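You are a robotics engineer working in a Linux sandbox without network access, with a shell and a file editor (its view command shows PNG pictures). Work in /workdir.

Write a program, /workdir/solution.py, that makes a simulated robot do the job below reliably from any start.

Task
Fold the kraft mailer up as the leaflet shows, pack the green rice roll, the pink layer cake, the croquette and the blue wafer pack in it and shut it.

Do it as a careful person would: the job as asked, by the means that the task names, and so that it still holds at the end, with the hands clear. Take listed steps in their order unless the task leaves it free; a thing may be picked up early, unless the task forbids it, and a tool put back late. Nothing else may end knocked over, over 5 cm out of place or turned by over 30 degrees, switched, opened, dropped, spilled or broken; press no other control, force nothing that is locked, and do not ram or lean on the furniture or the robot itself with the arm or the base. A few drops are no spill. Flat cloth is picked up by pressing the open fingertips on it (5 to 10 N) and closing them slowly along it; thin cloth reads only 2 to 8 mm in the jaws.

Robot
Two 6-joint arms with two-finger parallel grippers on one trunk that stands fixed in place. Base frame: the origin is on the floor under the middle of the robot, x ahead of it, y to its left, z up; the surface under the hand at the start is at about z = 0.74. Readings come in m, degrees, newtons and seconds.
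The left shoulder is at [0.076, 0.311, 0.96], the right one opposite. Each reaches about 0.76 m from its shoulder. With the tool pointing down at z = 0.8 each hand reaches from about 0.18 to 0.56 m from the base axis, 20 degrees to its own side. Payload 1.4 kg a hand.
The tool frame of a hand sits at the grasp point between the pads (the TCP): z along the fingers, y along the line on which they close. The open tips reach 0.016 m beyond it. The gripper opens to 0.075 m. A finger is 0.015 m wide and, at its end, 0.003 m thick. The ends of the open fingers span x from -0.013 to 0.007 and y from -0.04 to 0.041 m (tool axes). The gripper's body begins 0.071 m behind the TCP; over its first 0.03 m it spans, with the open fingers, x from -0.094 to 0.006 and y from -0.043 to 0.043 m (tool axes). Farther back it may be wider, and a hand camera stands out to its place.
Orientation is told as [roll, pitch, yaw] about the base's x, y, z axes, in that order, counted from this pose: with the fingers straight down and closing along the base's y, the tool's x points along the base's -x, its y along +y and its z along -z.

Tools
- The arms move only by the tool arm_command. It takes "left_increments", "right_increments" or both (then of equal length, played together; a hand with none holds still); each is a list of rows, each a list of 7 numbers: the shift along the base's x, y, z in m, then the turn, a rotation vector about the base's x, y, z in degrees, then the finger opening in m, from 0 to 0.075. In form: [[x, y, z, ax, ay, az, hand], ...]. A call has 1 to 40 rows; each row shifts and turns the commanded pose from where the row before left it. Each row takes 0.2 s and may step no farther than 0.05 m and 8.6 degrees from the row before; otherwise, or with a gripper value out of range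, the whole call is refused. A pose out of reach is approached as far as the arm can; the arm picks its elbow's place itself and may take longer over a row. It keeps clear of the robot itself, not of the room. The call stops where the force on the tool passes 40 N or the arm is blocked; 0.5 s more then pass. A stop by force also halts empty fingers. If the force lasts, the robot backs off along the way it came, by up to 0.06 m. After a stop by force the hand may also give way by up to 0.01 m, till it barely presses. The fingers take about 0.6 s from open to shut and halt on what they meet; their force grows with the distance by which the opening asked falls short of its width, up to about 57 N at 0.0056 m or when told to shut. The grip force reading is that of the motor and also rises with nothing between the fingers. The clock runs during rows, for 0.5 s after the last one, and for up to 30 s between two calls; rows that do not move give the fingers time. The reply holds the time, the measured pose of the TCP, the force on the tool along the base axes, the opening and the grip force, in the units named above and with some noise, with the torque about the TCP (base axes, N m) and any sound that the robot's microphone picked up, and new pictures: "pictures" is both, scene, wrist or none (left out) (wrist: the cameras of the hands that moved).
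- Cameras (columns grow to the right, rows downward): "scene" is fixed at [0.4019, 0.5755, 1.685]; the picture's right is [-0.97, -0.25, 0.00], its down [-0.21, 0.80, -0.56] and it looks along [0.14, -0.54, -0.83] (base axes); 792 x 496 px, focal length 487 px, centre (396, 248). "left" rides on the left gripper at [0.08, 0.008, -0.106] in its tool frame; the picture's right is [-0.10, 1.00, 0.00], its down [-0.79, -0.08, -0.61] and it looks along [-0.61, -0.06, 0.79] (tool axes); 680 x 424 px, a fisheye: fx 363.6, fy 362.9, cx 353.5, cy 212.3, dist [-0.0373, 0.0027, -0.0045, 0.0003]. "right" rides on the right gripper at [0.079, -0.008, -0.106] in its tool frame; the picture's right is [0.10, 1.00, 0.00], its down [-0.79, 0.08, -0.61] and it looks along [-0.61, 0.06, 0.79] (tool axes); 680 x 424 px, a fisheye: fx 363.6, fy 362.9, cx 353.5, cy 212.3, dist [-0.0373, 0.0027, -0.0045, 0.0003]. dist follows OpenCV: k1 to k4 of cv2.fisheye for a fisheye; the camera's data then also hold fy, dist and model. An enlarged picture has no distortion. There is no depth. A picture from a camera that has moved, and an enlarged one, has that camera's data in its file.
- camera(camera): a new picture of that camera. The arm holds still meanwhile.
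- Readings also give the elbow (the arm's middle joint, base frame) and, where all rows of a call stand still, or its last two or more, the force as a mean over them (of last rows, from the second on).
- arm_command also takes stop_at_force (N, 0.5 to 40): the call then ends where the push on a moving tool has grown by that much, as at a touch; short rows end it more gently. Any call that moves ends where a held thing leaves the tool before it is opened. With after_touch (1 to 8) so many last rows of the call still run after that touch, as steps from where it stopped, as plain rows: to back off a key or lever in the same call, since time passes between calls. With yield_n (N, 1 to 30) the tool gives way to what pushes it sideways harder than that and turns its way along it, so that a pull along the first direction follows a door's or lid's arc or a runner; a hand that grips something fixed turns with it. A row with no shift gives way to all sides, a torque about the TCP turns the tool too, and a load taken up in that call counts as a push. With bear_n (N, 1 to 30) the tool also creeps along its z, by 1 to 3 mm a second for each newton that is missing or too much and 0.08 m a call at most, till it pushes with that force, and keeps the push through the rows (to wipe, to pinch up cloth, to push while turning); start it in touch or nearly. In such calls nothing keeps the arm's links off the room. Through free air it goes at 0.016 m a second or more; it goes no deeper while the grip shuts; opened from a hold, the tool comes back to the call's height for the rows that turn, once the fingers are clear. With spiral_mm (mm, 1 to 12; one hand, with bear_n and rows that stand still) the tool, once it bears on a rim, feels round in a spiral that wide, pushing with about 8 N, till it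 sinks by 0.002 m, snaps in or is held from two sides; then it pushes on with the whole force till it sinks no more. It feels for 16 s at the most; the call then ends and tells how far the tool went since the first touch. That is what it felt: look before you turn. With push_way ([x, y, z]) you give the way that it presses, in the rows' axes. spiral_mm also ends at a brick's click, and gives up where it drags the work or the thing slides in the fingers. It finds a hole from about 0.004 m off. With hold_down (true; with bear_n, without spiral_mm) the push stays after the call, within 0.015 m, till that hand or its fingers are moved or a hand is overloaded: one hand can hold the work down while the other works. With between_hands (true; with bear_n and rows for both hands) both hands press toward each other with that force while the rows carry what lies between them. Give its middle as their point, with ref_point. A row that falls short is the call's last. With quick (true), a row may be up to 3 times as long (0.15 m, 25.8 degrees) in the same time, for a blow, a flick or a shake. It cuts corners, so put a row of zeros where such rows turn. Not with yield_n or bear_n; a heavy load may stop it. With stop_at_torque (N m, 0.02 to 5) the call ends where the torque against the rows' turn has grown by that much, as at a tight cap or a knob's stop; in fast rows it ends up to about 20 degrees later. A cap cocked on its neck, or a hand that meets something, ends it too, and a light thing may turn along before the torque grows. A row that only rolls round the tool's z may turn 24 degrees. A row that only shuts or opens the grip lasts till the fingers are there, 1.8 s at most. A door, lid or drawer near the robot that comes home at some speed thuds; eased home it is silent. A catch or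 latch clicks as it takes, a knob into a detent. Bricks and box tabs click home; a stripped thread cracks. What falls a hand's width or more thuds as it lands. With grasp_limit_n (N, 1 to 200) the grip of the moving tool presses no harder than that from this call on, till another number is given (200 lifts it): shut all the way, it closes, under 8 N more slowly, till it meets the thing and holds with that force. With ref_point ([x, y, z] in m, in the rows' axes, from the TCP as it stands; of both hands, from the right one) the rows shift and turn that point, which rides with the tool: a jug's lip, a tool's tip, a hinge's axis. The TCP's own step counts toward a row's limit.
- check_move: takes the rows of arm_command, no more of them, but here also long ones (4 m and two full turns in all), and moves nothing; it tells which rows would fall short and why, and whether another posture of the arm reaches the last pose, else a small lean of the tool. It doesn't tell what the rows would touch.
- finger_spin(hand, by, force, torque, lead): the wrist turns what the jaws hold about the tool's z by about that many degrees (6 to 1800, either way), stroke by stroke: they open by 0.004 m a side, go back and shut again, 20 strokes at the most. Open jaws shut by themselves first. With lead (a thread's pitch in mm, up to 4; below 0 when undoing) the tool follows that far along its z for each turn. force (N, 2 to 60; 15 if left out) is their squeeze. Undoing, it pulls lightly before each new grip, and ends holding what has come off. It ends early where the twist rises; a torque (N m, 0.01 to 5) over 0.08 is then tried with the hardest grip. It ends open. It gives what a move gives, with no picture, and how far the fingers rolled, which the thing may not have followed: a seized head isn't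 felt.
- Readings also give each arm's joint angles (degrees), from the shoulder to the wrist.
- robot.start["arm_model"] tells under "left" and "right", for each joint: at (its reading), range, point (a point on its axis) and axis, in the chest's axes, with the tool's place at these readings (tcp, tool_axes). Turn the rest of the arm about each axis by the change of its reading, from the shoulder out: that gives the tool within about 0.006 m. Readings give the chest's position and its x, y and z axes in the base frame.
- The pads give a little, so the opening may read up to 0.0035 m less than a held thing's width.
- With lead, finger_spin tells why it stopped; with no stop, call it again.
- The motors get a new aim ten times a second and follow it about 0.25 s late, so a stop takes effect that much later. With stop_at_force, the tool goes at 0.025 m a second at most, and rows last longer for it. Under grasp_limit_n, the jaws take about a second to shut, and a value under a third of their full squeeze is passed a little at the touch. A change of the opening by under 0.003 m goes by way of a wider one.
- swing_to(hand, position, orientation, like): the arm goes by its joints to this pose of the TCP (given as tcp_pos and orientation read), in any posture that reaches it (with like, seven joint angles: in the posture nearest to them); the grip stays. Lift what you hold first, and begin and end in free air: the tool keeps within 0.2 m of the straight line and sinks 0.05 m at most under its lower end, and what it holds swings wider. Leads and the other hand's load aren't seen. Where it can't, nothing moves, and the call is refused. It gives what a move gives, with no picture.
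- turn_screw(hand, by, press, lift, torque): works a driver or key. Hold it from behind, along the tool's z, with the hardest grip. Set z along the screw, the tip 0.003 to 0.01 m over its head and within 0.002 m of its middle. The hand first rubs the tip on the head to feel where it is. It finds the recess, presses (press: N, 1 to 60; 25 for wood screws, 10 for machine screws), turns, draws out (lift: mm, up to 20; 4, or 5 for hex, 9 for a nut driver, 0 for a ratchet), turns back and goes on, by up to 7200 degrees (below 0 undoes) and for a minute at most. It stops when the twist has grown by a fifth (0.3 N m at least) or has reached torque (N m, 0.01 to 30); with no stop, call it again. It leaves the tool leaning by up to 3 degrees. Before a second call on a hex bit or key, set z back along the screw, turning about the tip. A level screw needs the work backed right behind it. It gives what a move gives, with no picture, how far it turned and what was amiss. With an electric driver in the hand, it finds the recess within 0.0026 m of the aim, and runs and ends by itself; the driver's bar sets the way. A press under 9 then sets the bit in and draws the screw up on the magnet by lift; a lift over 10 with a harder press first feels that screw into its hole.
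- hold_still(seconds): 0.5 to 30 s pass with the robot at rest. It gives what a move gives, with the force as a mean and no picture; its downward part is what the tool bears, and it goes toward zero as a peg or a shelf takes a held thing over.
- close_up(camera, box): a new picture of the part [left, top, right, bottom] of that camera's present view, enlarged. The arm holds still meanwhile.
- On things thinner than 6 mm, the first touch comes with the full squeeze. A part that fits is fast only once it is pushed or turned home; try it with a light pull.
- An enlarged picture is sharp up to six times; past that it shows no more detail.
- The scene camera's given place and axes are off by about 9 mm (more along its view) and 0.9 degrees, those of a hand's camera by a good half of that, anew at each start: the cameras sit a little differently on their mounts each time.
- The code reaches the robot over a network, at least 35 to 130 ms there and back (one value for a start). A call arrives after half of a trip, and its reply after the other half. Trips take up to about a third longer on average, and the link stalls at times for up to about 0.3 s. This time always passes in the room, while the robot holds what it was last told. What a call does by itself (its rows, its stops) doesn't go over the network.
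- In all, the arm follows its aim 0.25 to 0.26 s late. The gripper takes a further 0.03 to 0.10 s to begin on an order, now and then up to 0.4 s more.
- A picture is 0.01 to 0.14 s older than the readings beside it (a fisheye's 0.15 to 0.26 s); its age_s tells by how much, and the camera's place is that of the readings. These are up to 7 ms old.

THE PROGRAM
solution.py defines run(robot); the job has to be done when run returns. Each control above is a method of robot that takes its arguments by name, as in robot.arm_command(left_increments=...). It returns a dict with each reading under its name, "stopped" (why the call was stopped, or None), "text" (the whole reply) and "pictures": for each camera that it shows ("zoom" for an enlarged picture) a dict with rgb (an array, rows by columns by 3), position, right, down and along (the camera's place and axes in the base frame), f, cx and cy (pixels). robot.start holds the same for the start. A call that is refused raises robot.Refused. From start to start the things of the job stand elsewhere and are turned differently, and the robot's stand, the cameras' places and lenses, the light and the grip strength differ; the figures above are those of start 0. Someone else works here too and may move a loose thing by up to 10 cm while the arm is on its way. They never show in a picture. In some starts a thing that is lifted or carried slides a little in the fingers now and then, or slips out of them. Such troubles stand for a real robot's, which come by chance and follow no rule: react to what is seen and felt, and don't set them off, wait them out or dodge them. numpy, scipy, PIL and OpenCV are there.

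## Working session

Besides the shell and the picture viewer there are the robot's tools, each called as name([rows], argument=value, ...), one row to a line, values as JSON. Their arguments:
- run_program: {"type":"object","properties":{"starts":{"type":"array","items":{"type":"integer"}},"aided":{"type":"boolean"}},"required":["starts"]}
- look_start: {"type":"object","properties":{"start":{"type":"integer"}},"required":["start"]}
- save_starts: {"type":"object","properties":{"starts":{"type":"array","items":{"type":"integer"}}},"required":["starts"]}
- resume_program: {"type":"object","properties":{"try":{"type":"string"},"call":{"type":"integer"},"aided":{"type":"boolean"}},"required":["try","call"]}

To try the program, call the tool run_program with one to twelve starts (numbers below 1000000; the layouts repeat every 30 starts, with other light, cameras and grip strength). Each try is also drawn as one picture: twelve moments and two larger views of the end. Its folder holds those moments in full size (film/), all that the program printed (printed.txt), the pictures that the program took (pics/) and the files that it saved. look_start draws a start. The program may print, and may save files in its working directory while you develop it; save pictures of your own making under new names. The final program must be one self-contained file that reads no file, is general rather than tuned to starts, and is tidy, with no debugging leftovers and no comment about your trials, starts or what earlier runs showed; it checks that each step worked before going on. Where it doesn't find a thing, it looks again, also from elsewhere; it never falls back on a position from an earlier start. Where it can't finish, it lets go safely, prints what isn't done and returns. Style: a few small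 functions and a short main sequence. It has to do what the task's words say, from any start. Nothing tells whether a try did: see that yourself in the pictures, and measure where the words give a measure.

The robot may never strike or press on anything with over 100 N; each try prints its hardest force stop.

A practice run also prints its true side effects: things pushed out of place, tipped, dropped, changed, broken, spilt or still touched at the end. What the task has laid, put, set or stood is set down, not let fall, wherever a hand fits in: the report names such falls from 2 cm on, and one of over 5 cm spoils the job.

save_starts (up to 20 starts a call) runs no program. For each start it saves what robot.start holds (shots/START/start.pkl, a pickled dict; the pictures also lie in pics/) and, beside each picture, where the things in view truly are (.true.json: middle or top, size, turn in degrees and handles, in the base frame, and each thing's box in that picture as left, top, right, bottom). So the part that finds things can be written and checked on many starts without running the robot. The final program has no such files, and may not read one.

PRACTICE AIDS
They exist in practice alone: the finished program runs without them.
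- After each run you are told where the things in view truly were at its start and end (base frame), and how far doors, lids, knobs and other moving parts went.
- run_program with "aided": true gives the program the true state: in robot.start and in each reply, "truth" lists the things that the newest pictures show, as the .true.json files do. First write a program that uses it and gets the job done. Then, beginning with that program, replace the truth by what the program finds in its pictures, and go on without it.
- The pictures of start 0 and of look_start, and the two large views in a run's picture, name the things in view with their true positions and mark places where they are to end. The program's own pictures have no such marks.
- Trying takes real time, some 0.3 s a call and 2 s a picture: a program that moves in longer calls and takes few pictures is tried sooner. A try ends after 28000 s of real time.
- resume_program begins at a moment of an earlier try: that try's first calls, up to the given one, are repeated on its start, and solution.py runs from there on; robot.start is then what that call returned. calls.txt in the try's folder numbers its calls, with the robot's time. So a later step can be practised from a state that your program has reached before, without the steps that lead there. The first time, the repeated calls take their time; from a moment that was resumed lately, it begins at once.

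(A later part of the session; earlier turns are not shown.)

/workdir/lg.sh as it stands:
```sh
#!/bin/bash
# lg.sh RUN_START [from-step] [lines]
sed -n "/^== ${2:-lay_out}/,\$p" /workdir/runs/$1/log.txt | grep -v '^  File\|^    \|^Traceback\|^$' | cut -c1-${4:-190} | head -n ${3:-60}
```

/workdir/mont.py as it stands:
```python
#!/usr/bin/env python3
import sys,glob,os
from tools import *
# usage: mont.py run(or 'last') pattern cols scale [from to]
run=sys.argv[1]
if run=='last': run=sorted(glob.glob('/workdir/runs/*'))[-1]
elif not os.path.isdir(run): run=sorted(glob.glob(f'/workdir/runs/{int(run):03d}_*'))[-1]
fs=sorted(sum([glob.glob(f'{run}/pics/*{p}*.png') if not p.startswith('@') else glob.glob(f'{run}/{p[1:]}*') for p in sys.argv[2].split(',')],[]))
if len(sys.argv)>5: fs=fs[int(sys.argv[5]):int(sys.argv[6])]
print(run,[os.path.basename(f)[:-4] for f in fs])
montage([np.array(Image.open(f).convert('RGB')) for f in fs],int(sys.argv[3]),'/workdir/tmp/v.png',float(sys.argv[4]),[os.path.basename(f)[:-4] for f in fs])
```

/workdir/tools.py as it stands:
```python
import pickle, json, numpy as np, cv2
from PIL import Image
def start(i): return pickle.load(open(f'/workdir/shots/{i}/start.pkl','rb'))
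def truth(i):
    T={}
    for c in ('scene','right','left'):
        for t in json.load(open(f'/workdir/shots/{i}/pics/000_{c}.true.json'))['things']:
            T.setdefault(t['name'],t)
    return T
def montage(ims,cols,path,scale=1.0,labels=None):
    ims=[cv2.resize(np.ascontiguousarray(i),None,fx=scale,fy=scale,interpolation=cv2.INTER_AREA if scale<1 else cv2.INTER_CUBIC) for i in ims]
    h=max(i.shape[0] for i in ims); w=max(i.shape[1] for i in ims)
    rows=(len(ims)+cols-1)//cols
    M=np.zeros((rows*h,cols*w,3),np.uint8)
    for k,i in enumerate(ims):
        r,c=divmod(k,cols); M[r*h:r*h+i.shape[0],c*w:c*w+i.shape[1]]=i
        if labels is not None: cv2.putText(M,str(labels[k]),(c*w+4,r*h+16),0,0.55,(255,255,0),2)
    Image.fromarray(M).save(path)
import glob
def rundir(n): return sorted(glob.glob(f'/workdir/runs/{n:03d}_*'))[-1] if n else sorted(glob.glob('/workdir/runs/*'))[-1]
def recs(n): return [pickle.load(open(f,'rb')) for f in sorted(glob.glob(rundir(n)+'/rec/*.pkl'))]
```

```bash
cd /workdir; grep -n "stopped in row" runs/092_start*/log.txt | cut -c1-400 | head -40; ls runs/092_start30 runs/092_start30/film; cat rr.py | head -50
```

```text
runs/092_start30/log.txt:34:  ! 136 stopped in row 9 (right hand): the force on the tool passed its limit at 40 N (the reading 
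runs/092_start30/log.txt:40:  ! 159 stopped in row 5 (right hand): the force on the tool passed its limit at 42 N (the reading 
runs/092_start30/log.txt:46:  ! 183 stopped in row 8 (right hand): the force on the tool passed its limit at 40 N (the reading 
runs/092_start34/log.txt:41:  ! 160 stopped in row 5 (left hand): the arm was blocked; the commanded pose is now the measured  
runs/092_start34/log.txt:47:  ! 184 stopped in row 7 (left hand): the force on the tool passed its limit at 40 N (the readings 
runs/092_start35/log.txt:36:  ! 137 stopped in row 8 (left hand): the force on the tool passed its limit at 40 N (the readings 
runs/092_start35/log.txt:42:  ! 160 stopped in row 5 (left hand): the arm was blocked; the commanded pose is now the measured  
runs/092_start35/log.txt:48:  ! 183 stopped in row 5 (left hand): the arm was blocked; the commanded pose is now the measured  
runs/092_start46/log.txt:34:  ! 136 stopped in row 10 (left hand): the force on the tool passed its limit at 40 N (the reading 
runs/092_start46/log.txt:40:  ! 160 stopped in row 10 (right hand): the force on the tool passed its limit at 40 N (the readin 
runs/092_start46/log.txt:46:  ! 184 stopped in row 9 (right hand): the force on the tool passed its limit at 40 N (the reading 
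runs/092_start47/log.txt:34:  ! 129 stopped in row 9 (right hand): the force on the tool passed its limit at 40 N (the reading 
runs/092_start47/log.txt:40:  ! 153 stopped in row 1 (left hand): the arm was blocked (hand on something outside); the command 
runs/092_start47/log.txt:46:  ! 174 stopped in row 2 (left hand): the force on the tool passed its limit at 40 N (the readings 
runs/092_start50/log.txt:36:  ! 137 stopped in row 9 (left hand): the force on the tool passed its limit at 40 N (the readings 
runs/092_start50/log.txt:42:  ! 158 stopped in row 2 (left hand): the force on the tool passed its limit at 40 N (the readings 
runs/092_start50/log.txt:48:  ! 182 stopped in row 10 (right hand): the force on the tool passed its limit at 40 N (the readin 
runs/092_start51/log.txt:32:  ! 127 stopped in row 9 (left hand): the force on the tool passed its limit at 40 N (the readings 
runs/092_start51/log.txt:38:  ! 150 stopped in row 5 (left hand): the force on the tool passed its limit at 46 N (the readings 
runs/092_start51/log.txt:44:  ! 171 stopped in row 2 (left hand): the force on the tool passed its limit at 40 N (the readings 
runs/092_start52/log.txt:40:  ! 163 stopped in row 10 (left hand): the force on the tool passed its limit at 40 N (the reading 
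runs/092_start53/log.txt:36:  ! 139 stopped in row 2 (left hand): the force on the tool passed its limit at 40 N (the readings 
runs/092_start53/log.txt:41:  ! 161 stopped in row 8 (left hand): the force on the tool passed its limit at 41 N (the readings 
runs/092_start53/log.txt:47:  ! 184 stopped in row 5 (left hand): the force on the tool passed its limit at 45 N (the readings 
runs/092_start55/log.txt:41:  ! 146 stopped in row 10 (right hand): the force on the tool passed its limit at 40 N (the readin 
runs/092_start55/log.txt:47:  ! 170 stopped in row 1 (left hand): the arm was blocked (hand on something outside); the command 
runs/092_start55/log.txt:53:  ! 193 stopped in row 5 (left hand): the arm was blocked; the commanded pose is now the measured  
runs/092_start57/log.txt:33:  ! 125 stopped in row 10 (right hand): the force on the tool passed its limit at 40 N (the readin 
runs/092_start57/log.txt:39:  ! 149 stopped in row 1 (left hand): the arm was blocked (hand on something outside); the command 
runs/092_start57/log.txt:45:  ! 172 stopped in row 5 (left hand): the arm was blocked; the commanded pose is now the measured  
runs/092_start59/log.txt:32:  ! 125 stopped in row 9 (right hand): the force on the tool passed its limit at 40 N (the reading 
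runs/092_start59/log.txt:38:  ! 149 stopped in row 8 (left hand): the force on the tool passed its limit at 40 N (the readings 
runs/092_start59/log.txt:44:  ! 173 stopped in row 8 (left hand): the force on the tool passed its limit at 40 N (the readings 
runs/092_start30:
bp
calls.txt
ck
film
film.png
log.txt
ov
pics
printed.txt
rec
solution.py

runs/092_start30/film:
00_0s.png
01_17s.png
02_29s.png
03_55s.png
04_74s.png
05_98s.png
06_127s.png
07_157s.png
08_193s.png
09_257s.png
10_301s.png
11_337s.png
import pickle,glob,sys,numpy as np
np.set_printoptions(precision=1,suppress=True,linewidth=220)
run,h,a,b=sys.argv[1],sys.argv[2],int(sys.argv[3]),int(sys.argv[4])
d=sorted(glob.glob('runs/*'))[-1] if run=='last' else sorted(glob.glob(f'runs/{int(run):03d}_*'))[-1] if run.isdigit() else 'runs/'+run
for n in range(a,b+1):
    try: r=pickle.load(open(f'{d}/rec/{n:04d}.pkl','rb'))
    except FileNotFoundError: continue
    if r['call']=='camera':
        print(n,'cam',r['kw']['camera'],[(t['name'][:8],t['centre'],t['yaw']) for t in r.get('truth',[]) if len(sys.argv)>5 and any(w in t['name'] for w in sys.argv[5].split(','))]); continue
    odd=[l for l in r['text'].split('\n') if not l.startswith(('stops so far','clock','left_','right_','left joints','right joints','chest'))]
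    print(n,r['clock'],{k[0]:len(v) for k,v in r['kw'].items() if 'incr' in k},np.array(r[h+'_tcp_pos'])*1000,'F',r[h+'_wrist_force'],'w',r[h+'_gripper_width'],r[h+'_grip_force'],r['stopped'] or '',odd or '')
```

```bash
cd /workdir; cat src/h_sides.py src/k_main.py
```

```text
# ---------------------------------------------------------------- ears and side walls

LETTER = {'left': 'L', 'right': 'R'}
BACK_STOP = 91.5  # the angle at which the back wall's folded ears meet the base


def slanted(card, name, outward, forward):
    """The direction that leans from the vertical to the hand's own side and to the box's front by these angles."""
    return unit(UP + np.tan(np.radians(outward)) * card.way(-SIDE[name], 0) + np.tan(np.radians(forward)) * card.way(0, -1))


def fold_ear(rig, name, wall, most=172):
    """Sweep the ear on this hand's side of the front or back wall round, nearly flat against that wall."""
    card, back = rig.belief.card(), wall == 'back'
    own, ear = card.way(-SIDE[name], 0), f'{wall} ear {LETTER[name]}'
    hinge = Hinge(card.on(wall, -SIDE[name] * 89.4, 84 if back else -84), own, card.R[NAMES.index(wall)][:, 2])
    axes = tool_axes(slanted(card, name, *((42, 22) if back else (32, -8))), own + 0.45 * back * card.way(0, 1))
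    first = min(card.angle[ear], 60) - 6
    rig.move({name: [(hinge.at(first, 110, 12) + UP * 0.06, axes, 0.0), (hinge.at(first, 85, 12), None, None),
                     (hinge.at(first, 37, 10), None, None)]}, speed=0.04)
    rig.move({name: [(hinge.at(a, 35, 5) - UP * np.interp(a, [70, 130], [0, 0.012 * back]), None, None, 2.5 * hinge.way(a + 90))
                     for a in np.linspace(first, most, 11)[1:]]}, speed=0.02)
    rig.wait(5 if back else 1.5)
    peek(rig, name)  #D
    rig.move({name: [(hinge.at(a, 35, 5), None, None) for a in range(most - 20, 45, -20)]
              + [(hinge.at(30, 90) + UP * 0.05, None, None)]})
    rig.belief.expect(ear, 90, 8)
    rig.belief.doubt('back', 5)


def side_path(card, name):
    """The open hand's way to a side flap, and its way round it: it raises the flap and rolls the inner wall down."""
    own, front, u = card.way(-SIDE[name], 0), card.way(0, -1), -SIDE[name]
    foot, top = Hinge(card.at(u * 91.7, -15, 0.8), own), Hinge(card.at(u * 88.5, -15, 62.8), UP, -own)

    def pose(hinge, angle, lever, outward, forward, gap, force):
        axes = spin(np.cross(UP, own), outward) @ tool_axes(leaning(front, forward), front)
        across = axes[:, 1] * np.sign(axes[:, 1] @ own)
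        return hinge.at(angle, lever, 2) + across * gap / 2000, axes, gap / 1000, force * hinge.way(angle + 90)

    roll = [pose(top, 90, 52, 25, 25, 62, 2), pose(top, 120, 52, 18, 25, 55, 2), pose(top, 150, 52, 8, 25, 34, 1),
            pose(top, 175, 50, 0, 25, 14, 0)]
    if card.angle['outer ' + LETTER[name]] > 30:
        return [pose(foot, 80, 90, 45, 25, 75, 0), pose(top, 55, 55, 42, 25, 72, 0)] + roll
    return [pose(foot, 8, 145, 35, 0, 0, 0), pose(foot, 7, 105, 40, 0, 0, 0), pose(foot, 30, 110, 45, 5, 0, 1),
            pose(foot, 50, 113, 45, 10, 0, 1), pose(foot, 70, 114, 35, 20, 25, 1), pose(foot, 90, 114, 25, 25, 50, 1),
            pose(top, 30, 52, 25, 25, 55, 2), pose(top, 60, 52, 25, 25, 60, 2)] + roll


def click_home(rig, name, holder, clicks):
    """Squeeze a rolled wall and push its inner layer down, harder each time, until so many tabs have clicked."""
    hand, tip = rig.hands[name], rig.hands[name].aim[0]
    for squeeze, push in ((28, 13), (40, 16), (40, 20), (55, 24)):
        rig.move({name: [(tip, None, 0.0)]}, grasp_limit_n=squeeze, rest=2)
        if hand.opening < 0.0035:
            return False
        if push > 16:
            holder.release()
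        if hand.opening < 0.009:
            rig.move({name: [(tip, None, 0.0)]}, grasp_limit_n=0.75 * push, rest=1)
            rig.move({name: [(tip - UP * 0.003, None, 0.0, -push * UP)]}, rest=2)
        peek(rig, name, hand.opening, rig.clicks)  #D
        if rig.clicks >= clicks:
            rig.move({name: [(tip, None, 0.0)]}, grasp_limit_n=200, rest=2)
            return True
    return False


def roll_side(rig, name, holder):
    """Raise the side wall on this hand's side, roll its inner wall down and press its tabs home."""
    belief, L = rig.belief, LETTER[name]
    path, creases = side_path(belief.card(), name), [f'{part} {L}' for part in ('outer', 'top', 'inner')]
    rig.move({name: [(path[0][0] + UP * 0.08, *path[0][1:3]), path[0]]}, speed=0.04)
    if path[0][0][2] < TABLE + 0.04:
        holder.roll(9)
        rig.move({name: [path[1]]})
        holder.roll(-9, 8)
    for back, part in ((88.5, path[1:-3]), (90, path[-3:])):
        holder.bend({'back': back}, force=8)
        peek(rig, name, 'back', back)  #D
        rig.move({name: part}, speed=0.015)
    peek(rig, name, 'rolled')  #D
    if click_home(rig, name, holder, 2 if name == rig.front_hand else 4):
        for crease in creases:
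            belief.expect(crease, 90, 0.5)
        rig.holds[name] = creases[0]
        return
    rig.move({name: [pose[:3] for pose in path[:-5:-1]] + [(path[-4][0] + UP * 0.07, None, 0.075)]}, grasp_limit_n=200)
    rig.park(name)
    for crease, angle in zip(creases, (30, 25, 35)):
        belief.expect(crease, angle, 12)
    if rig.look(name, 'scene', mm=5, unsure=creases).angle[creases[0]] < 30:
        belief.expect('back ear ' + L, 10, 12)
    raise Failed(f'the tabs of the {name} wall did not click home')


def side_hold(rig, name):
    u = -SIDE[name]
    return Hold(rig, name, 'outer ' + LETTER[name], (u * 124, -12, 2.5), (u, -0.55), (0, -1))


def ear_hold(rig, name):
    u = -SIDE[name]
    return Hold(rig, name, 'back ear ' + LETTER[name], (u * 120, 92), (u * 0.9, 1), (u, -0.9))


def open_ears(card, name):
    return [wall for wall in ('back', 'front') if card.angle[f'{wall} ear {LETTER[name]}'] < 72]


def fold_ears(rig, name):
    """Fold in both ears on one hand's side while the other hand holds the front wall."""
    card = rig.look(name, unsure=['back'])
    for _ in range(5):
        if open_ears(card, name):
            wall = open_ears(card, name)[0]
            fold_ear(rig, name, wall)
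            card = rig.look(name, unsure=[f'{wall} ear {LETTER[name]}', 'back'])
    if open_ears(card, name):
        raise Failed(f'the {name} ears did not stay folded')


def first_ears(rig):
    name = rig.front_hand
    if open_ears(rig.belief.card(), name):
        hold = front_hold(rig, rig.lid_hand).take()
        hold.bend({'front': 90})
        fold_ears(rig, name)
        hold.release()
        rig.belief.expect('front', 92, 4)
        rig.park(*HANDS)
    if open_ears(rig.look(*HANDS, unsure=['back', 'back ear ' + LETTER[name], 'front ear ' + LETTER[name]]), name):
        raise Failed(f'the {name} ears did not stay folded')


def second_ears(rig):
    front_hold(rig, rig.front_hand).take().bend({'front': 90})
    fold_ears(rig, rig.lid_hand)


def first_side(rig):
    """While one hand holds the back wall upright by its ear, the other rolls its side wall."""
    name = rig.front_hand
    if any(open_ears(rig.belief.card(), hand) for hand in HANDS):
        first_ears(rig)
        second_ears(rig)
    hold = ear_hold(rig, rig.lid_hand).take()
    hold.bend({'back': 93, hold.panel: 90}, force=8)
    front_hold(rig, name).release()
    rig.belief.expect('front', 92, 4)
    rig.park(name)
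    if rig.look(name, unsure=['back']).angle['back'] < 82:
        raise Failed('the back wall could not be held upright')
    rig.belief.expect('back', BACK_STOP, 0.5)
    rig.hands[hold.name].aim = rig.hands[hold.name].pose()
    roll_side(rig, name, hold)
    hold.release()
    rig.belief.expect('back', 89, 2)
    rig.park(hold.name)


def second_side(rig):
    """While one hand holds the finished side wall, the other rolls its own."""
    name, hold = rig.lid_hand, side_hold(rig, rig.front_hand).take()
    rig.look(name)
    roll_side(rig, name, hold)
    side_hold(rig, name).release()
    rig.park(name)


def centre_box(rig):
    """Set the box where both hands reach into it."""
    place = 0.442, rig.station(0.13, 0.0)[1], -90
    hold = side_hold(rig, rig.front_hand).take()
    hold.carry(*place)
    hold.release()
    rig.park(*HANDS)
    if not rig.look(*HANDS, 'scene', mm=5).near(*place):
        raise Failed('the box could not be set in place')


# ---------------------------------------------------------------- the job

STEPS = (look_round, lay_out, crease_front, raise_back, turn_round, raise_front, first_ears, second_ears, first_side,
         second_side, centre_box, pack, return_trays, right_wing, left_wing, tuck_in, shut_lid)


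def let_go(rig):
    """Open both hands, draw them back and up, and see how the mailer stands."""
    troubles = Failed, rig.robot.Refused
    for name, hand in rig.hands.items():
        tip, axes = hand.pose()
        back = np.clip(0.93 - tip[2], 0, 0.08)
        with suppress(*troubles):
            rig.move({name: [(tip, axes, max(hand.opening, 0.012) + 0.012)]}, grasp_limit_n=200, rest=2)
            rig.move({name: [(tip + back * (0.4 * UP - axes[:, 2]), None, None)]}, speed=0.015)
    rig.holds.clear()
    for name in HANDS:
        with suppress(*troubles):
            rig.park(name)
    boxed = min(rig.belief.card().angle['outer ' + side] for side in 'LR') > 45
    loose = [crease for crease in CREASES if crease.startswith(('lid', 'tuck', 'wing') if boxed else ('front', 'back'))]
    for crease in loose:
        rig.belief.doubt(crease, 4)
    rig.look(*HANDS, 'scene', mm=8, unsure=loose)


def attempt(rig, step):
    """Do a step, letting go and starting it afresh if it goes wrong. Returns what was wrong in the end, or None."""
    for _ in range(3):
        try:
            return step(rig)
        except (Failed, rig.robot.Refused) as error:
            trouble = error
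            log('RETRY', step.__name__, error)  #D
            let_go(rig)
    return trouble


def run(robot):
    rig = Rig(robot)
    for k, step in enumerate(STEPS):
        trouble = attempt(rig, step)
        if trouble:
            print(f'Stopped: {trouble}. Not done:', ', '.join(s.__name__.replace('_', ' ') for s in STEPS[k:]))
            return
    print('The mailer is folded, packed and shut.')
```

```bash
cd /workdir; python rr.py 092_start30 right 130 138; python rr.py 092_start30 left 130 138 | cut -c1-200; python rr.py 092_start35 left 131 138 | cut -c1-600;  python mont.py runs/092_start30 @film/08,@film/09,@film/10,@film/11 2 1.0
```

```text
130 245.1 {} [ 368.2 -250.7  964.6] F [0.4, 0.8, -0.3] w 0.0749 0.1  
131 cam right []
132 247.2 {'r': 6} [447.9 -43.1 847.7] F [1.6, 0.0, 2.3] w 0.0 42.5  
133 248.4 {'r': 2} [447.6 -40.8 760.3] F [-4.1, -2.9, 2.9] w 0.0 42.6  
134 250.1 {'r': 5} [455.3 -34.7 759. ] F [-3.4, -2.6, 8.9] w 0.0 42.2  
135 251.7 {'r': 5} [450.4 -38.8 749.8] F [-6.2, -4.8, 28.2] w 0.0 42.2  
136 253.9 {'l': 10} [464.8 -32.5 762.4] F [1.6, 0.3, 2.0] w 0.0 0.1 stopped in row 9 (right hand): the force on the tool passed its limit at 40 N (the readings are from after the stop); the commanded pose is now the measured one ['stopped in row 9 (right hand): the force on the tool passed its limit at 40 N (the readings are from after the stop); the commanded pose is now the measured one']
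137 255.2 {'l': 3} [462.3 -33.8 760.1] F [0.5, -0.5, 0.9] w 0.0 0.1  
138 257.4 {'l': 8} [462.2 -33.8 760.1] F [0.6, -0.9, 1.6] w 0.0 0.1  
130 245.1 {} [371.3  56.6 803.3] F [-1.1, 0.7, 3.2] w 0.0016 57.3  
131 cam right []
132 247.2 {'r': 6} [371.3  56.5 803.2] F [-0.4, -0.1, 2.0] w 0.0016 57.6  
133 248.4 {'r': 2} [371.3  56.7 803. ] F [0.3, 0.3, 2.6] w 0.0016 56.8  
134 250.1 {'r': 5} [372.3  56.8 803.1] F [-0.2, 0.5, 2.5] w 0.0016 57.5  
135 251.7 {'r': 5} [372.3  57.  802.2] F [-1.1, -0.2, 2.4] w 0.0016 57.5  
136 253.9 {'l': 10} [393.8  72.  800.2] F [2.4, -1.2, -1.9] w 0.0404 0.2 stopped in row 9 (right hand): the force on the tool passed its limit at 40 N (the readings are from after the stop); the comma
137 255.2 {'l': 3} [395.5  72.5 800.5] F [-2.3, 1.4, -0.4] w 0.0525 0.5  
138 257.4 {'l': 8} [370.  106.8 904.7] F [-1.2, -0.7, -2.7] w 0.0525 0.1  
131 241.8 {} [367.2 155.  968.7] F [0.2, -0.7, 0.2] w 0.0751 0.1  
132 cam left []
133 243.8 {'l': 6} [444.8 -60.3 855.8] F [-5.7, 4.9, 0.6] w 0.0 45.1  
134 244.8 {'l': 2} [442.6 -61.1 769. ] F [0.0, -0.8, 3.1] w 0.0 45.0  
135 246.4 {'l': 5} [445.8 -64.6 765.9] F [-1.6, 1.6, 6.0] w 0.0 45.0  
136 247.9 {'l': 5} [439.5 -63.1 756.2] F [-3.7, 4.1, 28.8] w 0.0 45.6  
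137 250.1 {'r': 10} [451.2 -70.2 769.6] F [0.9, 1.6, 0.9] w 0.0 0.0 stopped in row 8 (left hand): the force on the tool passed its limit at 40 N (the readings are from after the stop); the commanded pose is now the measured one ['stopped in row 8 (left hand): the force on the tool passed its limit at 40 N (the readings are from after the stop); the commanded pose is now the measured one']
138 251.3 {'l': 3} [453.6 -71.3 772.3] F [1.4, 0.7, 0.4] w 0.0239 0.0  
runs/092_start30 ['08_193s', '09_257s', '10_301s', '11_337s']
```

View /workdir/tmp/v.png

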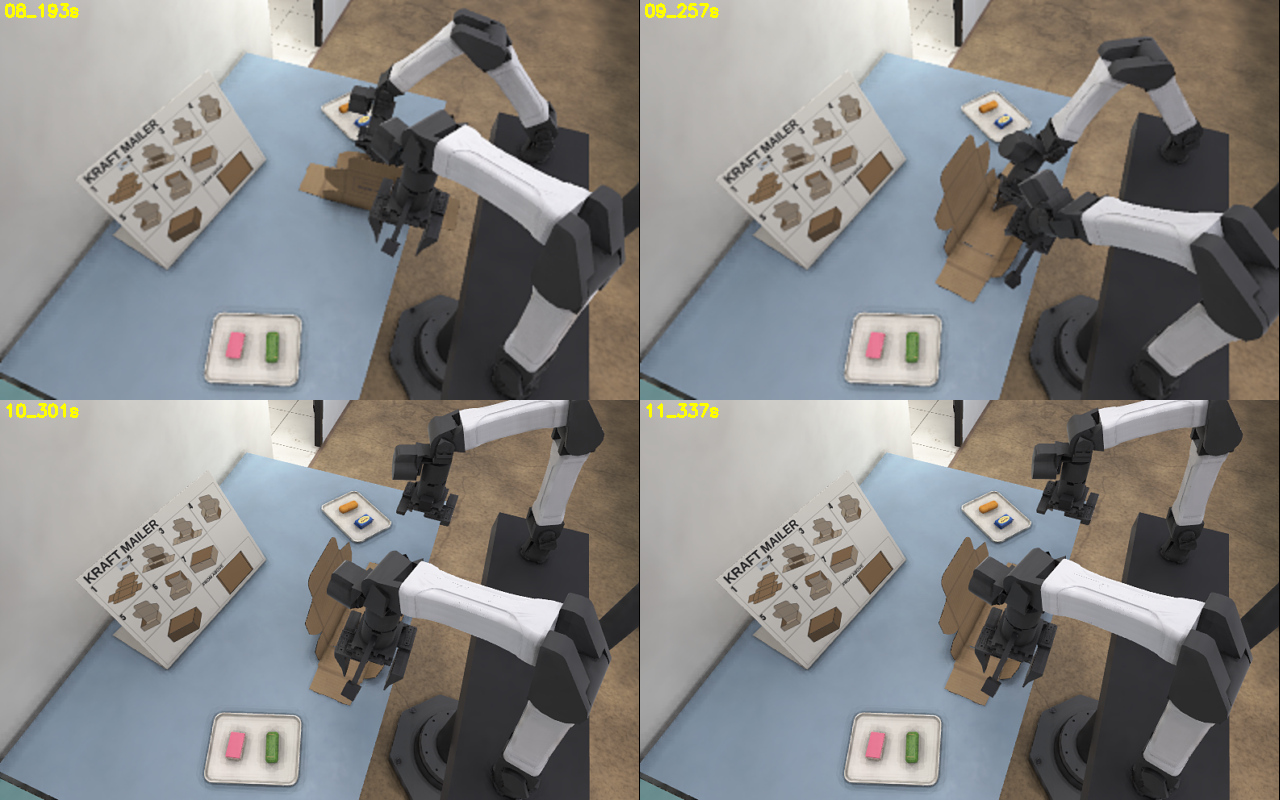

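```bash
cd /workdir; for d in tmp/src_0*; do echo $d; grep -n "press_on(holder, card.at(.*side, 2\|press_on(holder, card.at(.*side, 3\|slanted(card, name, 2\|slanted(card, name, 3\|Hinge(card.at(-SIDE\[name\] \* 6\|'front', (u \*" $d/g_walls.py | cut -c1-170; done; for r in 079 080 081 082 083 084 085 086 087 088 089 090 091; do for d in runs/${r}_start*; do if grep -q "== raise_front" $d/log.txt 2>/dev/null; then echo -n "$d: "; sed -n '/== raise_front/,/== first_ears/p' $d/log.txt | grep -c "RETRY" | tr '\n' ' '; sed -n '/== raise_front/,/== first_ears/p' $d/log.txt | grep "RETRY\|!" | cut -c1-70 | tr '\n' '|'; echo; fi; done; done
```

```text
tmp/src_072
121:    return Hold(rig, name, 'front', (u * 66, -100), (u * 0.47, -1), (u, 0))
127:    hinge = Hinge(card.at(-SIDE[name] * 66, -58, 0.8), card.way(0, -1))
128:    axes = tool_axes(slanted(card, name, 27, 25), card.way(-SIDE[name], 0))
tmp/src_079
142:    return Hold(rig, name, 'front', (u * 66, -100), (u * 0.47, -1), (u, 0))
148:    hinge = Hinge(card.at(-SIDE[name] * 66, -58, 0.8), card.way(0, -1))
149:    axes = tool_axes(slanted(card, name, 27, 25), card.way(-SIDE[name], 0))
242:    rig.press_on(holder, card.at(40 * side, 30, 1.6), tool_axes(slanted(card, holder, 30, 18), card.way(side, 0)), 18)
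tmp/src_080
142:    return Hold(rig, name, 'front', (u * 66, -100), (u * 0.47, -1), (u, 0))
148:    hinge = Hinge(card.at(-SIDE[name] * 66, -58, 0.8), card.way(0, -1))
149:    axes = tool_axes(slanted(card, name, 27, 25), card.way(-SIDE[name], 0))
257:    rig.press_on(holder, card.at(40 * side, 30, 1.6), tool_axes(slanted(card, holder, 30, 18), card.way(side, 0)), 18)
tmp/src_083
148:    return Hold(rig, name, 'front', (u * 59, -100), (u * 0.47, -1), (u, 0))
157:    hinge = Hinge(card.at(-SIDE[name] * 64, -58, 0.8), card.way(0, -1))
158:    axes = tool_axes(slanted(card, name, 27, 25), card.way(-SIDE[name], 0))
268:    rig.press_on(holder, card.at(34 * side, 26, 1.6), tool_axes(slanted(card, holder, 30, 18), card.way(side, 0)), 25)
tmp/src_090
148:    return Hold(rig, name, 'front', (u * 59, -100), (u * 0.47, -1), (u, 0))
157:    hinge = Hinge(card.at(-SIDE[name] * 64, -58, 0.8), card.way(0, -1))
158:    axes = tool_axes(slanted(card, name, 27, 25), card.way(-SIDE[name], 0))
268:    rig.press_on(holder, card.at(34 * side, 26, 1.6), tool_axes(slanted(card, holder, 30, 18), card.way(side, 0)), 25)
tmp/src_092
148:    return Hold(rig, name, 'front', (u * 59, -100), (u * 0.53, -1), (u, 0))
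157:    hinge = Hinge(card.at(-SIDE[name] * 64, -58, 0.8), card.way(0, -1))
158:    axes = tool_axes(slanted(card, name, 29, 25), card.way(-SIDE[name], 0))
269:    rig.press_on(holder, card.at(40 * side, 26, 1.6), tool_axes(slanted(card, holder, 38, 18), card.way(side, 0)), 25)
runs/079_start0: 1 RETRY raise_front the left hand missed the panel that it was to pinch|
runs/079_start11: 0 
runs/079_start25: 0   ! 195  right hand out of reach, approached as far as the arm can: ro|
runs/079_start29: 0 
runs/079_start8: 0   ! 110  left hand out of reach, approached as far as the arm can: row|
runs/080_start0: 2 RETRY raise_front the finger slid off the front wall|  ! 105 stopped in row 11 (left hand): the force on the tool passed it|RETRY raise_front a hand was stopped on its way|
runs/080_start11: 0 
runs/080_start22: 3 RETRY raise_front the left hand missed the panel that it was to pinch|RETRY raise_front the left hand missed the panel that it was to pinch|RETRY raise_front the left hand missed the panel that it was to pinch|
runs/080_start23: 0 
runs/080_start25: 0   ! 80  right hand out of reach, approached as far as the arm can: row|
runs/080_start29: 0   ! 101 stopped in row 4 (right hand): the held thing left the tool; t|
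runs/080_start3: 1 RETRY raise_front the left hand missed the panel that it was to pinch|
runs/080_start8: 0   ! 106  left hand out of reach, approached as far as the arm can: row|
runs/084_start0: 3   ! 81 stopped in row 2 (right hand): the force on the tool passed its|RETRY raise_front a hand was stopped on its way|  ! 101 stopped in row 5 (right hand): the force on the tool passed it|RETRY raise_front a hand was stopped on its way|  ! 121 stopped in row 3 (right hand): the force on the tool passed it|RETRY raise_front a hand was stopped on its way|
runs/084_start11: 0   ! 101  right hand out of reach, approached as far as the arm can: ro|
runs/084_start21: 3   ! 92 stopped in row 9 (right hand): the force on the tool passed its|RETRY raise_front a hand was stopped on its way|  ! 113 stopped in row 9 (right hand): the force on the tool passed it|RETRY raise_front a hand was stopped on its way|  ! 133 stopped in row 3 (left hand): the force on the tool passed its|RETRY raise_front a hand was stopped on its way|
runs/084_start22: 3   ! 96  right hand out of reach, approached as far as the arm can: row|  ! 99 stopped in row 5 (right hand): the force on the tool passed its|RETRY raise_front a hand was stopped on its way|  ! 117 stopped in row 2 (right hand): the force on the tool passed it|RETRY raise_front a hand was stopped on its way|  ! 134  right hand out of reach, approached as far as the arm can: ro|  ! 138 stopped in row 10 (left hand): the force on the tool passed it|RETRY raise_front a hand was stopped on its way|
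runs/084_start23: 3   ! 97 stopped in row 2 (left hand): the force on the tool passed its |RETRY raise_front a hand was stopped on its way|  ! 115 stopped in row 2 (left hand): the force on the tool passed its|RETRY raise_front a hand was stopped on its way|  ! 134 stopped in row 5 (left hand): the force on the tool passed its|RETRY raise_front a hand was stopped on its way|
runs/084_start25: 1   ! 84  right hand out of reach, approached as far as the arm can: row|  ! 86  right hand out of reach, approached as far as the arm can: row|  ! 87  right hand out of reach, approached as far as the arm can: row|RETRY raise_front a hand could not get to where it is needed|  ! 91  right hand out of reach, approached as far as the arm can: row|  ! 104  left hand out of reach, approached as far as the arm can: row|
runs/084_start27: 3   ! 113  right hand out of reach, approached as far as the arm can: ro|  ! 115  right hand out of reach, approached as far as the arm can: ro|  ! 116  right hand out of reach, approached as far as the arm can: ro|RETRY raise_front the right fingers landed on an edge|  ! 120  right hand out of reach, approached as far as the arm can: ro|  ! 126  right hand out of reach, approached as far as the arm can: ro|  ! 128  right hand out of reach, approached as far as the arm can: ro|  ! 129  right hand out of reach, approached as far as the arm can: ro|RETRY raise_front a hand could not get to where it is needed|  ! 133  right hand out of reach, approached as far as the arm can: ro|  ! 139  right hand out of reach, approached as far as the arm can: ro|  ! 141  right hand out of reach, approached as far as the arm can: ro|  ! 142  right hand out of reach, approached as far as the arm can: ro|RETRY raise_front the right fingers landed on an edge|  ! 146  right hand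 out of reach, approached as far as the arm can: ro|
runs/084_start29: 3   ! 92 stopped in row 9 (right hand): the force on the tool passed its|RETRY raise_front a hand was stopped on its way|  ! 109  left hand out of reach, approached as far as the arm can: row|  ! 110 stopped in row 2 (left hand): the force on the tool passed its|RETRY raise_front a hand was stopped on its way|  ! 130 stopped in row 5 (left hand): the force on the tool passed its|RETRY raise_front a hand was stopped on its way|
```

```bash
cd /workdir; cat tmp/clear.py; cat reach.py; for s in 30 35 47 57 52; do python tmp/clear.py 092_start$s | tail -12; done
```

```text
import sys,pickle,glob,re,numpy as np
sys.path.insert(0,'/workdir')
from dev import *
from scipy.spatial import cKDTree
def box(x,y,z,s=0.006):
    g=np.stack(np.meshgrid(*[np.linspace(a,b,2+int((b-a)/s)) for a,b in (x,y,z)],indexing='ij'),-1).reshape(-1,3)
    m=np.zeros(len(g),bool)
    for k,(a,b) in enumerate((x,y,z)): m|=np.isclose(g[:,k],a)|np.isclose(g[:,k],b)
    return g[m]
BODY=np.vstack([box((-0.094,0.006),(-0.043,0.043),(-0.101,-0.071)),box((-0.08,-0.008),(-0.036,0.036),(-0.2,-0.101)),box((0.062,0.1),(-0.022,0.022),(-0.13,-0.09))])
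def fingers(w):
    out=[]
    for s in(-1,1):
        for z in np.linspace(0.016,-0.071,16):
            t=(0.016-z)/0.087
            for x in np.linspace(-0.009-0.04*t,0.006,4):
                for y in (w/2,w/2+0.003+0.012*t): out.append((x,s*y,z))
    return np.array(out)
def cloud(p,R,w): return p+np.vstack([BODY,fingers(w)])@R.T
def gap(a,b): return cKDTree(a).query(b)[0].min()
if __name__=='__main__':
    for run in sys.argv[1:]:
        steps=[(int(m[2]),m[1]) for m in re.finditer(r'== (\w+) (\d+)',open(f'/workdir/runs/{run}/log.txt').read())]
        best={}
        for f in sorted(glob.glob(f'/workdir/runs/{run}/rec/*.pkl')):
            n=int(f[-8:-4]); r=pickle.load(open(f,'rb'))
            if r['call']=='camera': continue
            g=gap(*[cloud(np.array(r[h+'_tcp_pos']),toolR(r[h+'_orientation']),r[h+'_gripper_width']) for h in HANDS])
            st=[s for k,s in steps if k<n][-1]
            if g<best.get(st,(1,))[0]: best[st]=(g,n,bool(r['stopped']))
        print(run,' '.join('%s %.0f@%d%s'%(s,1000*g,n,'!'*x) for s,(g,n,x) in best.items() if g<0.07))
"""kinematic dry run of the steps at a given room"""
import dev,sys
from dev import *
start=pickle.load(open('/workdir/shots/0/start.pkl','rb'))
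class Fake:
    Refused=KeyError; start=start; seen={}; n=0
    def reply(s):
        r={'text':'heard: click, click','stopped':None}
        for h,H in s.rig.hands.items():
            q=H.chain.inverse(*H.told,H.aim_q)[0]; full=np.zeros(7); full[Chain.JOINTS]=np.degrees(q)
            r.update({h+'_joint angles':full,h+'_tcp_pos':H.told[0],h+'_orientation':Rotation.from_matrix(H.told[1]@DOWN).as_euler('xyz',degrees=True),h+'_wrist_force':np.zeros(3),h+'_grip_force':20,h+'_gripper_width':max(H.told_opening,s.w)})
        return r
    def arm_command(s,**k): return s.reply()
    def hold_still(s,**k): return s.reply()
dev.log=lambda *a:None; dev.peek=lambda *a:None
Rig.look=lambda s,*a,**k:s.belief.card(); Rig.picture=lambda s,c:None; Belief.update=lambda *a:None; Snack.find=lambda *a:None
sys.path.insert(0,'/workdir/tmp'); from clear import cloud,gap
G={}; _plan=Rig.plan
def plan(self,*a):
    r=_plan(self,*a); g=gap(*[cloud(H.aim[0]-TIP*H.aim[1][:,2],H.aim[1],H.told_opening) for H in self.hands.values()]); G[NOW[0]]=min(G.get(NOW[0],1),g); return r
Rig.plan=plan
W={}; Hand.STIFFNESS=Hand.STIFFNESS*1e6
def st(self,*a):
    r=dev._steer(self,*a); P=self.chain.forward(self.aim_q)[2]; d=np.linalg.norm(P[3]-P[1]); w=W.setdefault((NOW[0],self.name[0]),[0,0,None])
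    if self.miss>w[0]: w[0]=self.miss; w[2]=np.degrees(self.aim_q).round().astype(int).tolist()
    w[1]=max(w[1],d); return r
Hand.steer=st; NOW=['']
_exp=Belief.expect
Belief.expect=lambda s,c,a,g:_exp(s,c,{('front',25):42}.get((c,a),a),g)
def dry(room,edge=0.26,last=None):
    W.clear(); G.clear(); f=Fake(); f.w=0.006; rig=Rig(f); f.rig=rig; rig.room=room
    x,y,b=rig.station(0.245,0.38); side=1 if y>-0.031 else -1; rig.lid_hand,rig.front_hand=HANDS[::side]; b=90*side-90; c=Card(np.r_[0,0,np.radians(b),np.zeros(16)])
    rig.belief.x[54:57]=[*(np.array([max(x,edge+0.1),y-0.03*side])-c.at(*HUB,0)[:2]),np.radians(b)]
    NOW[0]='pre'; rig.park(*HANDS)
    for step in STEPS[2:]:
        NOW[0]=step.__name__
        if step.__name__=='pack':
            for s in SNACKS:
                NOW[0]='place '+s.name[:5]; f.w=0.028; rig.move({s.hand:[(np.array([0.4,SIDE[s.hand]*0.35,0.82]),tool_axes(UP,-AHEAD),0.0)]}); place(rig,s); f.w=0.006; rig.park(s.hand)
        else:
            try: step(rig)
            except Failed as e: print(step.__name__,e); break
        if step.__name__==last: break
    print('room',room,'y %.2f %.2f %.2f'%(y,rig.station(0.25,0.42)[1],rig.station(0.17,0.42)[1]),'edge',edge)
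    print('    gaps',{k:round(1000*g) for k,g in G.items() if g<0.06})
    for k,w in W.items():
        if w[0]>0.004 or w[1]>0.497: print('   ',k,'%.3f %.3f'%tuple(w[:2]),w[2] if w[0]>0.004 else '')
if __name__=='__main__':
    for room in eval(sys.argv[1]): dry(room[:2],*room[2:])
092_start30 lay_out 69@27 crease_front 52@72 raise_back 43@96 raise_front 27@179
092_start35 lay_out 55@25 crease_front 33@58 raise_back 33@97 raise_front 14@180
092_start47 crease_front 55@65 raise_back 49@89 raise_front 29@173
092_start57 crease_front 58@58 raise_back 45@85 raise_front 36@170
092_start52 crease_front 53@72 raise_back 42@96 raise_front 35@183
```

```bash
cd /workdir; python rr.py 092_start35 left 150 161 | cut -c1-330; python rr.py 092_start35 right 154 161 | cut -c1-130; echo; python rr.py 092_start47 left 148 154 | cut -c1-330;  python rr.py 092_start47 right 148 154 | cut -c1-130; echo; ./lg.sh 092_start35 raise_front 30 200; echo; python rr.py 080_start11 left 96 112 | cut -c1-140;  python rr.py 080_start11 right 96 112 | cut -c1-140
```

```text
150 cam right []
151 266.8 {'r': 5} [357.2 153.3 950.1] F [-2.0, 0.3, -0.5] w 0.075 0.0  
152 268.6 {'r': 5} [357.3 153.4 950.1] F [-1.1, 0.7, -0.4] w 0.075 0.1  
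153 270.4 {'r': 6} [357.3 153.4 950.1] F [-1.0, 1.1, -1.2] w 0.075 0.0  
154 273.5 {'r': 13} [357.5 153.3 950.1] F [-2.3, 1.6, -1.6] w 0.075 0.0  
155 274.6 {} [357.5 153.3 950.1] F [-1.9, 0.0, -1.3] w 0.075 0.0  
156 cam left []
157 276.6 {'l': 6} [441.9 -69.  845.2] F [-4.2, 3.5, 0.7] w 0.0 45.3  
158 277.5 {'l': 2} [443.6 -72.3 766. ] F [0.2, 2.4, 7.7] w 0.0 45.2  
159 279.1 {'l': 5} [445.8 -74.3 764.6] F [-6.3, 6.3, 12.8] w 0.0 45.4  
160 281.1 {'l': 5} [447.5 -74.8 766.4] F [-1.9, 3.0, 4.4] w 0.0 45.4 stopped in row 5 (left hand): the arm was blocked; the commanded pose is now the measured one ['stopped in row 5 (left hand): the arm was blocked; the commanded pose is now the measured one']
161 282.2 {'l': 3} [454.7 -77.6 771. ] F [-0.7, 2.2, 1.4] w 0.0236 0.1  
154 273.5 {'r': 13} [ 359.9 -142.1  813.6] F [-2.8, -3.0, 13.2] w 0.0015 11.4  
155 274.6 {} [ 359.9 -142.1  813.6] F [-4.1, -2.9, 12.5] w 0.0015 11.7  
156 cam left []
157 276.6 {'l': 6} [ 360.1 -142.   813.6] F [-2.5, -2.2, 12.4] w 0.0015 12.0  
158 277.5 {'l': 2} [ 360.7 -142.7  811.1] F [-2.5, -0.9, 9.7] w 0.0018 12.5  
159 279.1 {'l': 5} [ 360.8 -142.7  810.9] F [-1.8, -2.3, 11.0] w 0.0018 12.6  
160 281.1 {'l': 5} [ 362.1 -142.8  812.1] F [0.3, -0.6, -0.5] w 0.0018 12.3 stopped in row 5 (left hand): the arm was blocked; the
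161 282.2 {'l': 3} [ 362.1 -142.9  812.1] F [-0.1, -0.7, 2.3] w 0.0018 12.6  

148 cam left []
149 261.3 {'l': 6} [439.6 -45.6 840.3] F [-0.7, 0.5, 1.7] w 0.0 35.8  
150 262.3 {'l': 2} [439.2 -47.6 758.1] F [2.8, -1.5, 0.8] w 0.0 36.8  
151 263.9 {'l': 5} [443.6 -51.8 753.7] F [-4.4, 3.3, 7.8] w 0.0 36.0  
152 265.4 {'l': 5} [440.5 -46.7 743.8] F [-9.0, 7.8, 32.9] w 0.0 36.3  
153 266.1 {'r': 10} [446.2 -53.9 754.5] F [1.5, 0.1, 1.8] w 0.0 35.9 stopped in row 1 (left hand): the arm was blocked (hand on something outside); the commanded pose is now the measured one ['stopped in row 1 (left hand): the arm was blocked (hand on something outside); the commanded pose is now the measured one']
154 267.3 {'l': 3} [452.3 -55.8 758.7] F [2.1, -1.4, 0.8] w 0.0239 0.0  
148 cam left []
149 261.3 {'l': 6} [ 351.6 -146.4  809.9] F [-1.5, -0.9, 11.6] w 0.0011 51.8  
150 262.3 {'l': 2} [ 351.5 -146.2  809.8] F [-2.6, -1.0, 13.2] w 0.0011 51.8  
151 263.9 {'l': 5} [ 351.6 -146.2  809.8] F [-2.6, -1.5, 13.2] w 0.0011 51.7  
152 265.4 {'l': 5} [ 351.7 -146.2  809.6] F [-2.3, -2.2, 13.2] w 0.0011 52.2  
153 266.1 {'r': 10} [ 344.2 -149.1  803.6] F [-1.4, 0.3, -3.3] w 0.0097 0.5 stopped in row 1 (left hand): the arm was blocked (han
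154 267.3 {'l': 3} [ 344.2 -149.1  803.6] F [-1.1, -0.4, -1.7] w 0.0098 0.1  

== raise_front 123
126 r105 0.96 E(452,-91,-114) T-E(7,-6,-0) front 48/48
take right front [-0.1  0.2  0.9]
132 l215 0.99 E(415,-93,-98) T-E(9,-5,-1) front 89/90
  ! 137 stopped in row 8 (left hand): the force on the tool passed its limit at 40 N (the readings 
RETRY raise_front a hand was stopped on its way
147 l67 r35 s109 0.64 E(416,-84,-97) T-E(31,-14,9)
150 r51 0.88 E(415,-85,-96) T-E(32,-13,8) front 53/93 back 78/76
take right front [-2.  -3.6 -2.9]
156 l196 0.97 E(422,-108,-99) T-E(10,-3,-0) front 86/90 back 75/76
  ! 160 stopped in row 5 (left hand): the arm was blocked; the commanded pose is now the measured  
RETRY raise_front a hand was stopped on its way
170 l93 r33 s131 0.70 E(421,-101,-104) T-E(27,-13,7)
173 r79 0.90 E(421,-101,-103) T-E(27,-13,6) front 53/88
take right front [2.3 2.  2.1]
179 l198 0.99 E(417,-100,-99) T-E(10,-2,-0) front 88/90
  ! 183 stopped in row 5 (left hand): the arm was blocked; the commanded pose is now the measured  
RETRY raise_front a hand was stopped on its way
193 l84 r40 s158 0.70 E(416,-93,-103) T-E(28,-11,7)
FAILED a hand was stopped on its way

96 199.8 {'l': 5} [370.3 116.9 797.7] F [0.8, -0.9, 0.7] w 0.0015 55.6  
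97 201.6 {'l': 6} [362.5 115.2 798.5] F [2.6, 0.2, 2.8] w 0.0017 55.9  
98 203.6 {'r': 7} [362.3 115.2 798.5] F [2.2, -0.4, 3.0] w 0.0017 55.5  
99 205.4 {'r': 6} [362.2 115.2 798.5] F [2.0, 1.2, 3.6] w 0.0017 56.3  
100 cam right []
101 208.6 {'r': 12} [361.9 115.6 798.4] F [1.8, 0.4, 1.6] w 0.0017 56.1  
102 211.2 {'r': 10} [361.8 115.7 798.4] F [1.0, -0.6, 2.1] w 0.0017 55.4  
103 216.8 {} [361.7 115.7 798.4] F [2.0, 0.6, 2.6] w 0.0017 56.3  
104 cam scene []
105 219.2 {'r': 9} [361.7 115.7 798.4] F [1.7, -0.3, 2.9] w 0.0017 55.8  
106 cam right []
107 222.4 {'r': 11} [362.  115.8 798.5] F [1.5, 0.6, 0.6] w 0.0017 56.0  
108 225.2 {'r': 11} [361.8 115.9 798.4] F [1.0, 0.6, 3.0] w 0.0017 56.2  
109 227.3 {} [361.7 115.9 798.4] F [1.3, 0.0, 1.5] w 0.0017 56.5  
110 cam scene []
111 229.8 {'r': 9} [361.7 115.8 798.4] F [1.5, 0.5, 2.3] w 0.0017 56.0  
112 cam right []
96 199.8 {'l': 5} [450.9  18.1 763.8] F [-2.5, -2.5, 19.2] w 0.0 42.9  
97 201.6 {'l': 6} [451.   18.2 763.8] F [-4.8, -3.1, 19.4] w 0.0 42.3  
98 203.6 {'r': 7} [452.3  17.5 863.6] F [-0.7, -0.5, -1.6] w 0.0 43.0  
99 205.4 {'r': 6} [ 371.6 -193.3  970.5] F [-1.1, 0.8, -2.3] w 0.0749 0.1  
100 cam right []
101 208.6 {'r': 12} [514.2 -86.7 785.8] F [1.4, -1.9, 1.9] w 0.0 43.6  
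102 211.2 {'r': 10} [482.1  -2.8 781.7] F [-6.4, -3.1, 2.4] w 0.0 43.4  
103 216.8 {} [481.8  -2.1 781.8] F [-2.6, -1.7, 1.8] w 0.0 43.0  
104 cam scene []
105 219.2 {'r': 9} [ 452.1 -125.2  844.9] F [2.5, 1.5, -2.6] w 0.0 43.3  
106 cam right []
107 222.4 {'r': 11} [335.4 -64.4 786.7] F [-5.9, -4.2, 1.8] w 0.0 42.7  
108 225.2 {'r': 11} [383.2   3.1 786.1] F [4.5, 0.9, -0.2] w 0.0 43.5  
109 227.3 {} [382.7   2.8 786.1] F [3.5, 0.3, 0.2] w 0.0 43.0  
110 cam scene []
111 229.8 {'r': 9} [ 432.9 -115.8  837.8] F [-3.6, -0.8, -1.4] w 0.0 43.3  
112 cam right []
```

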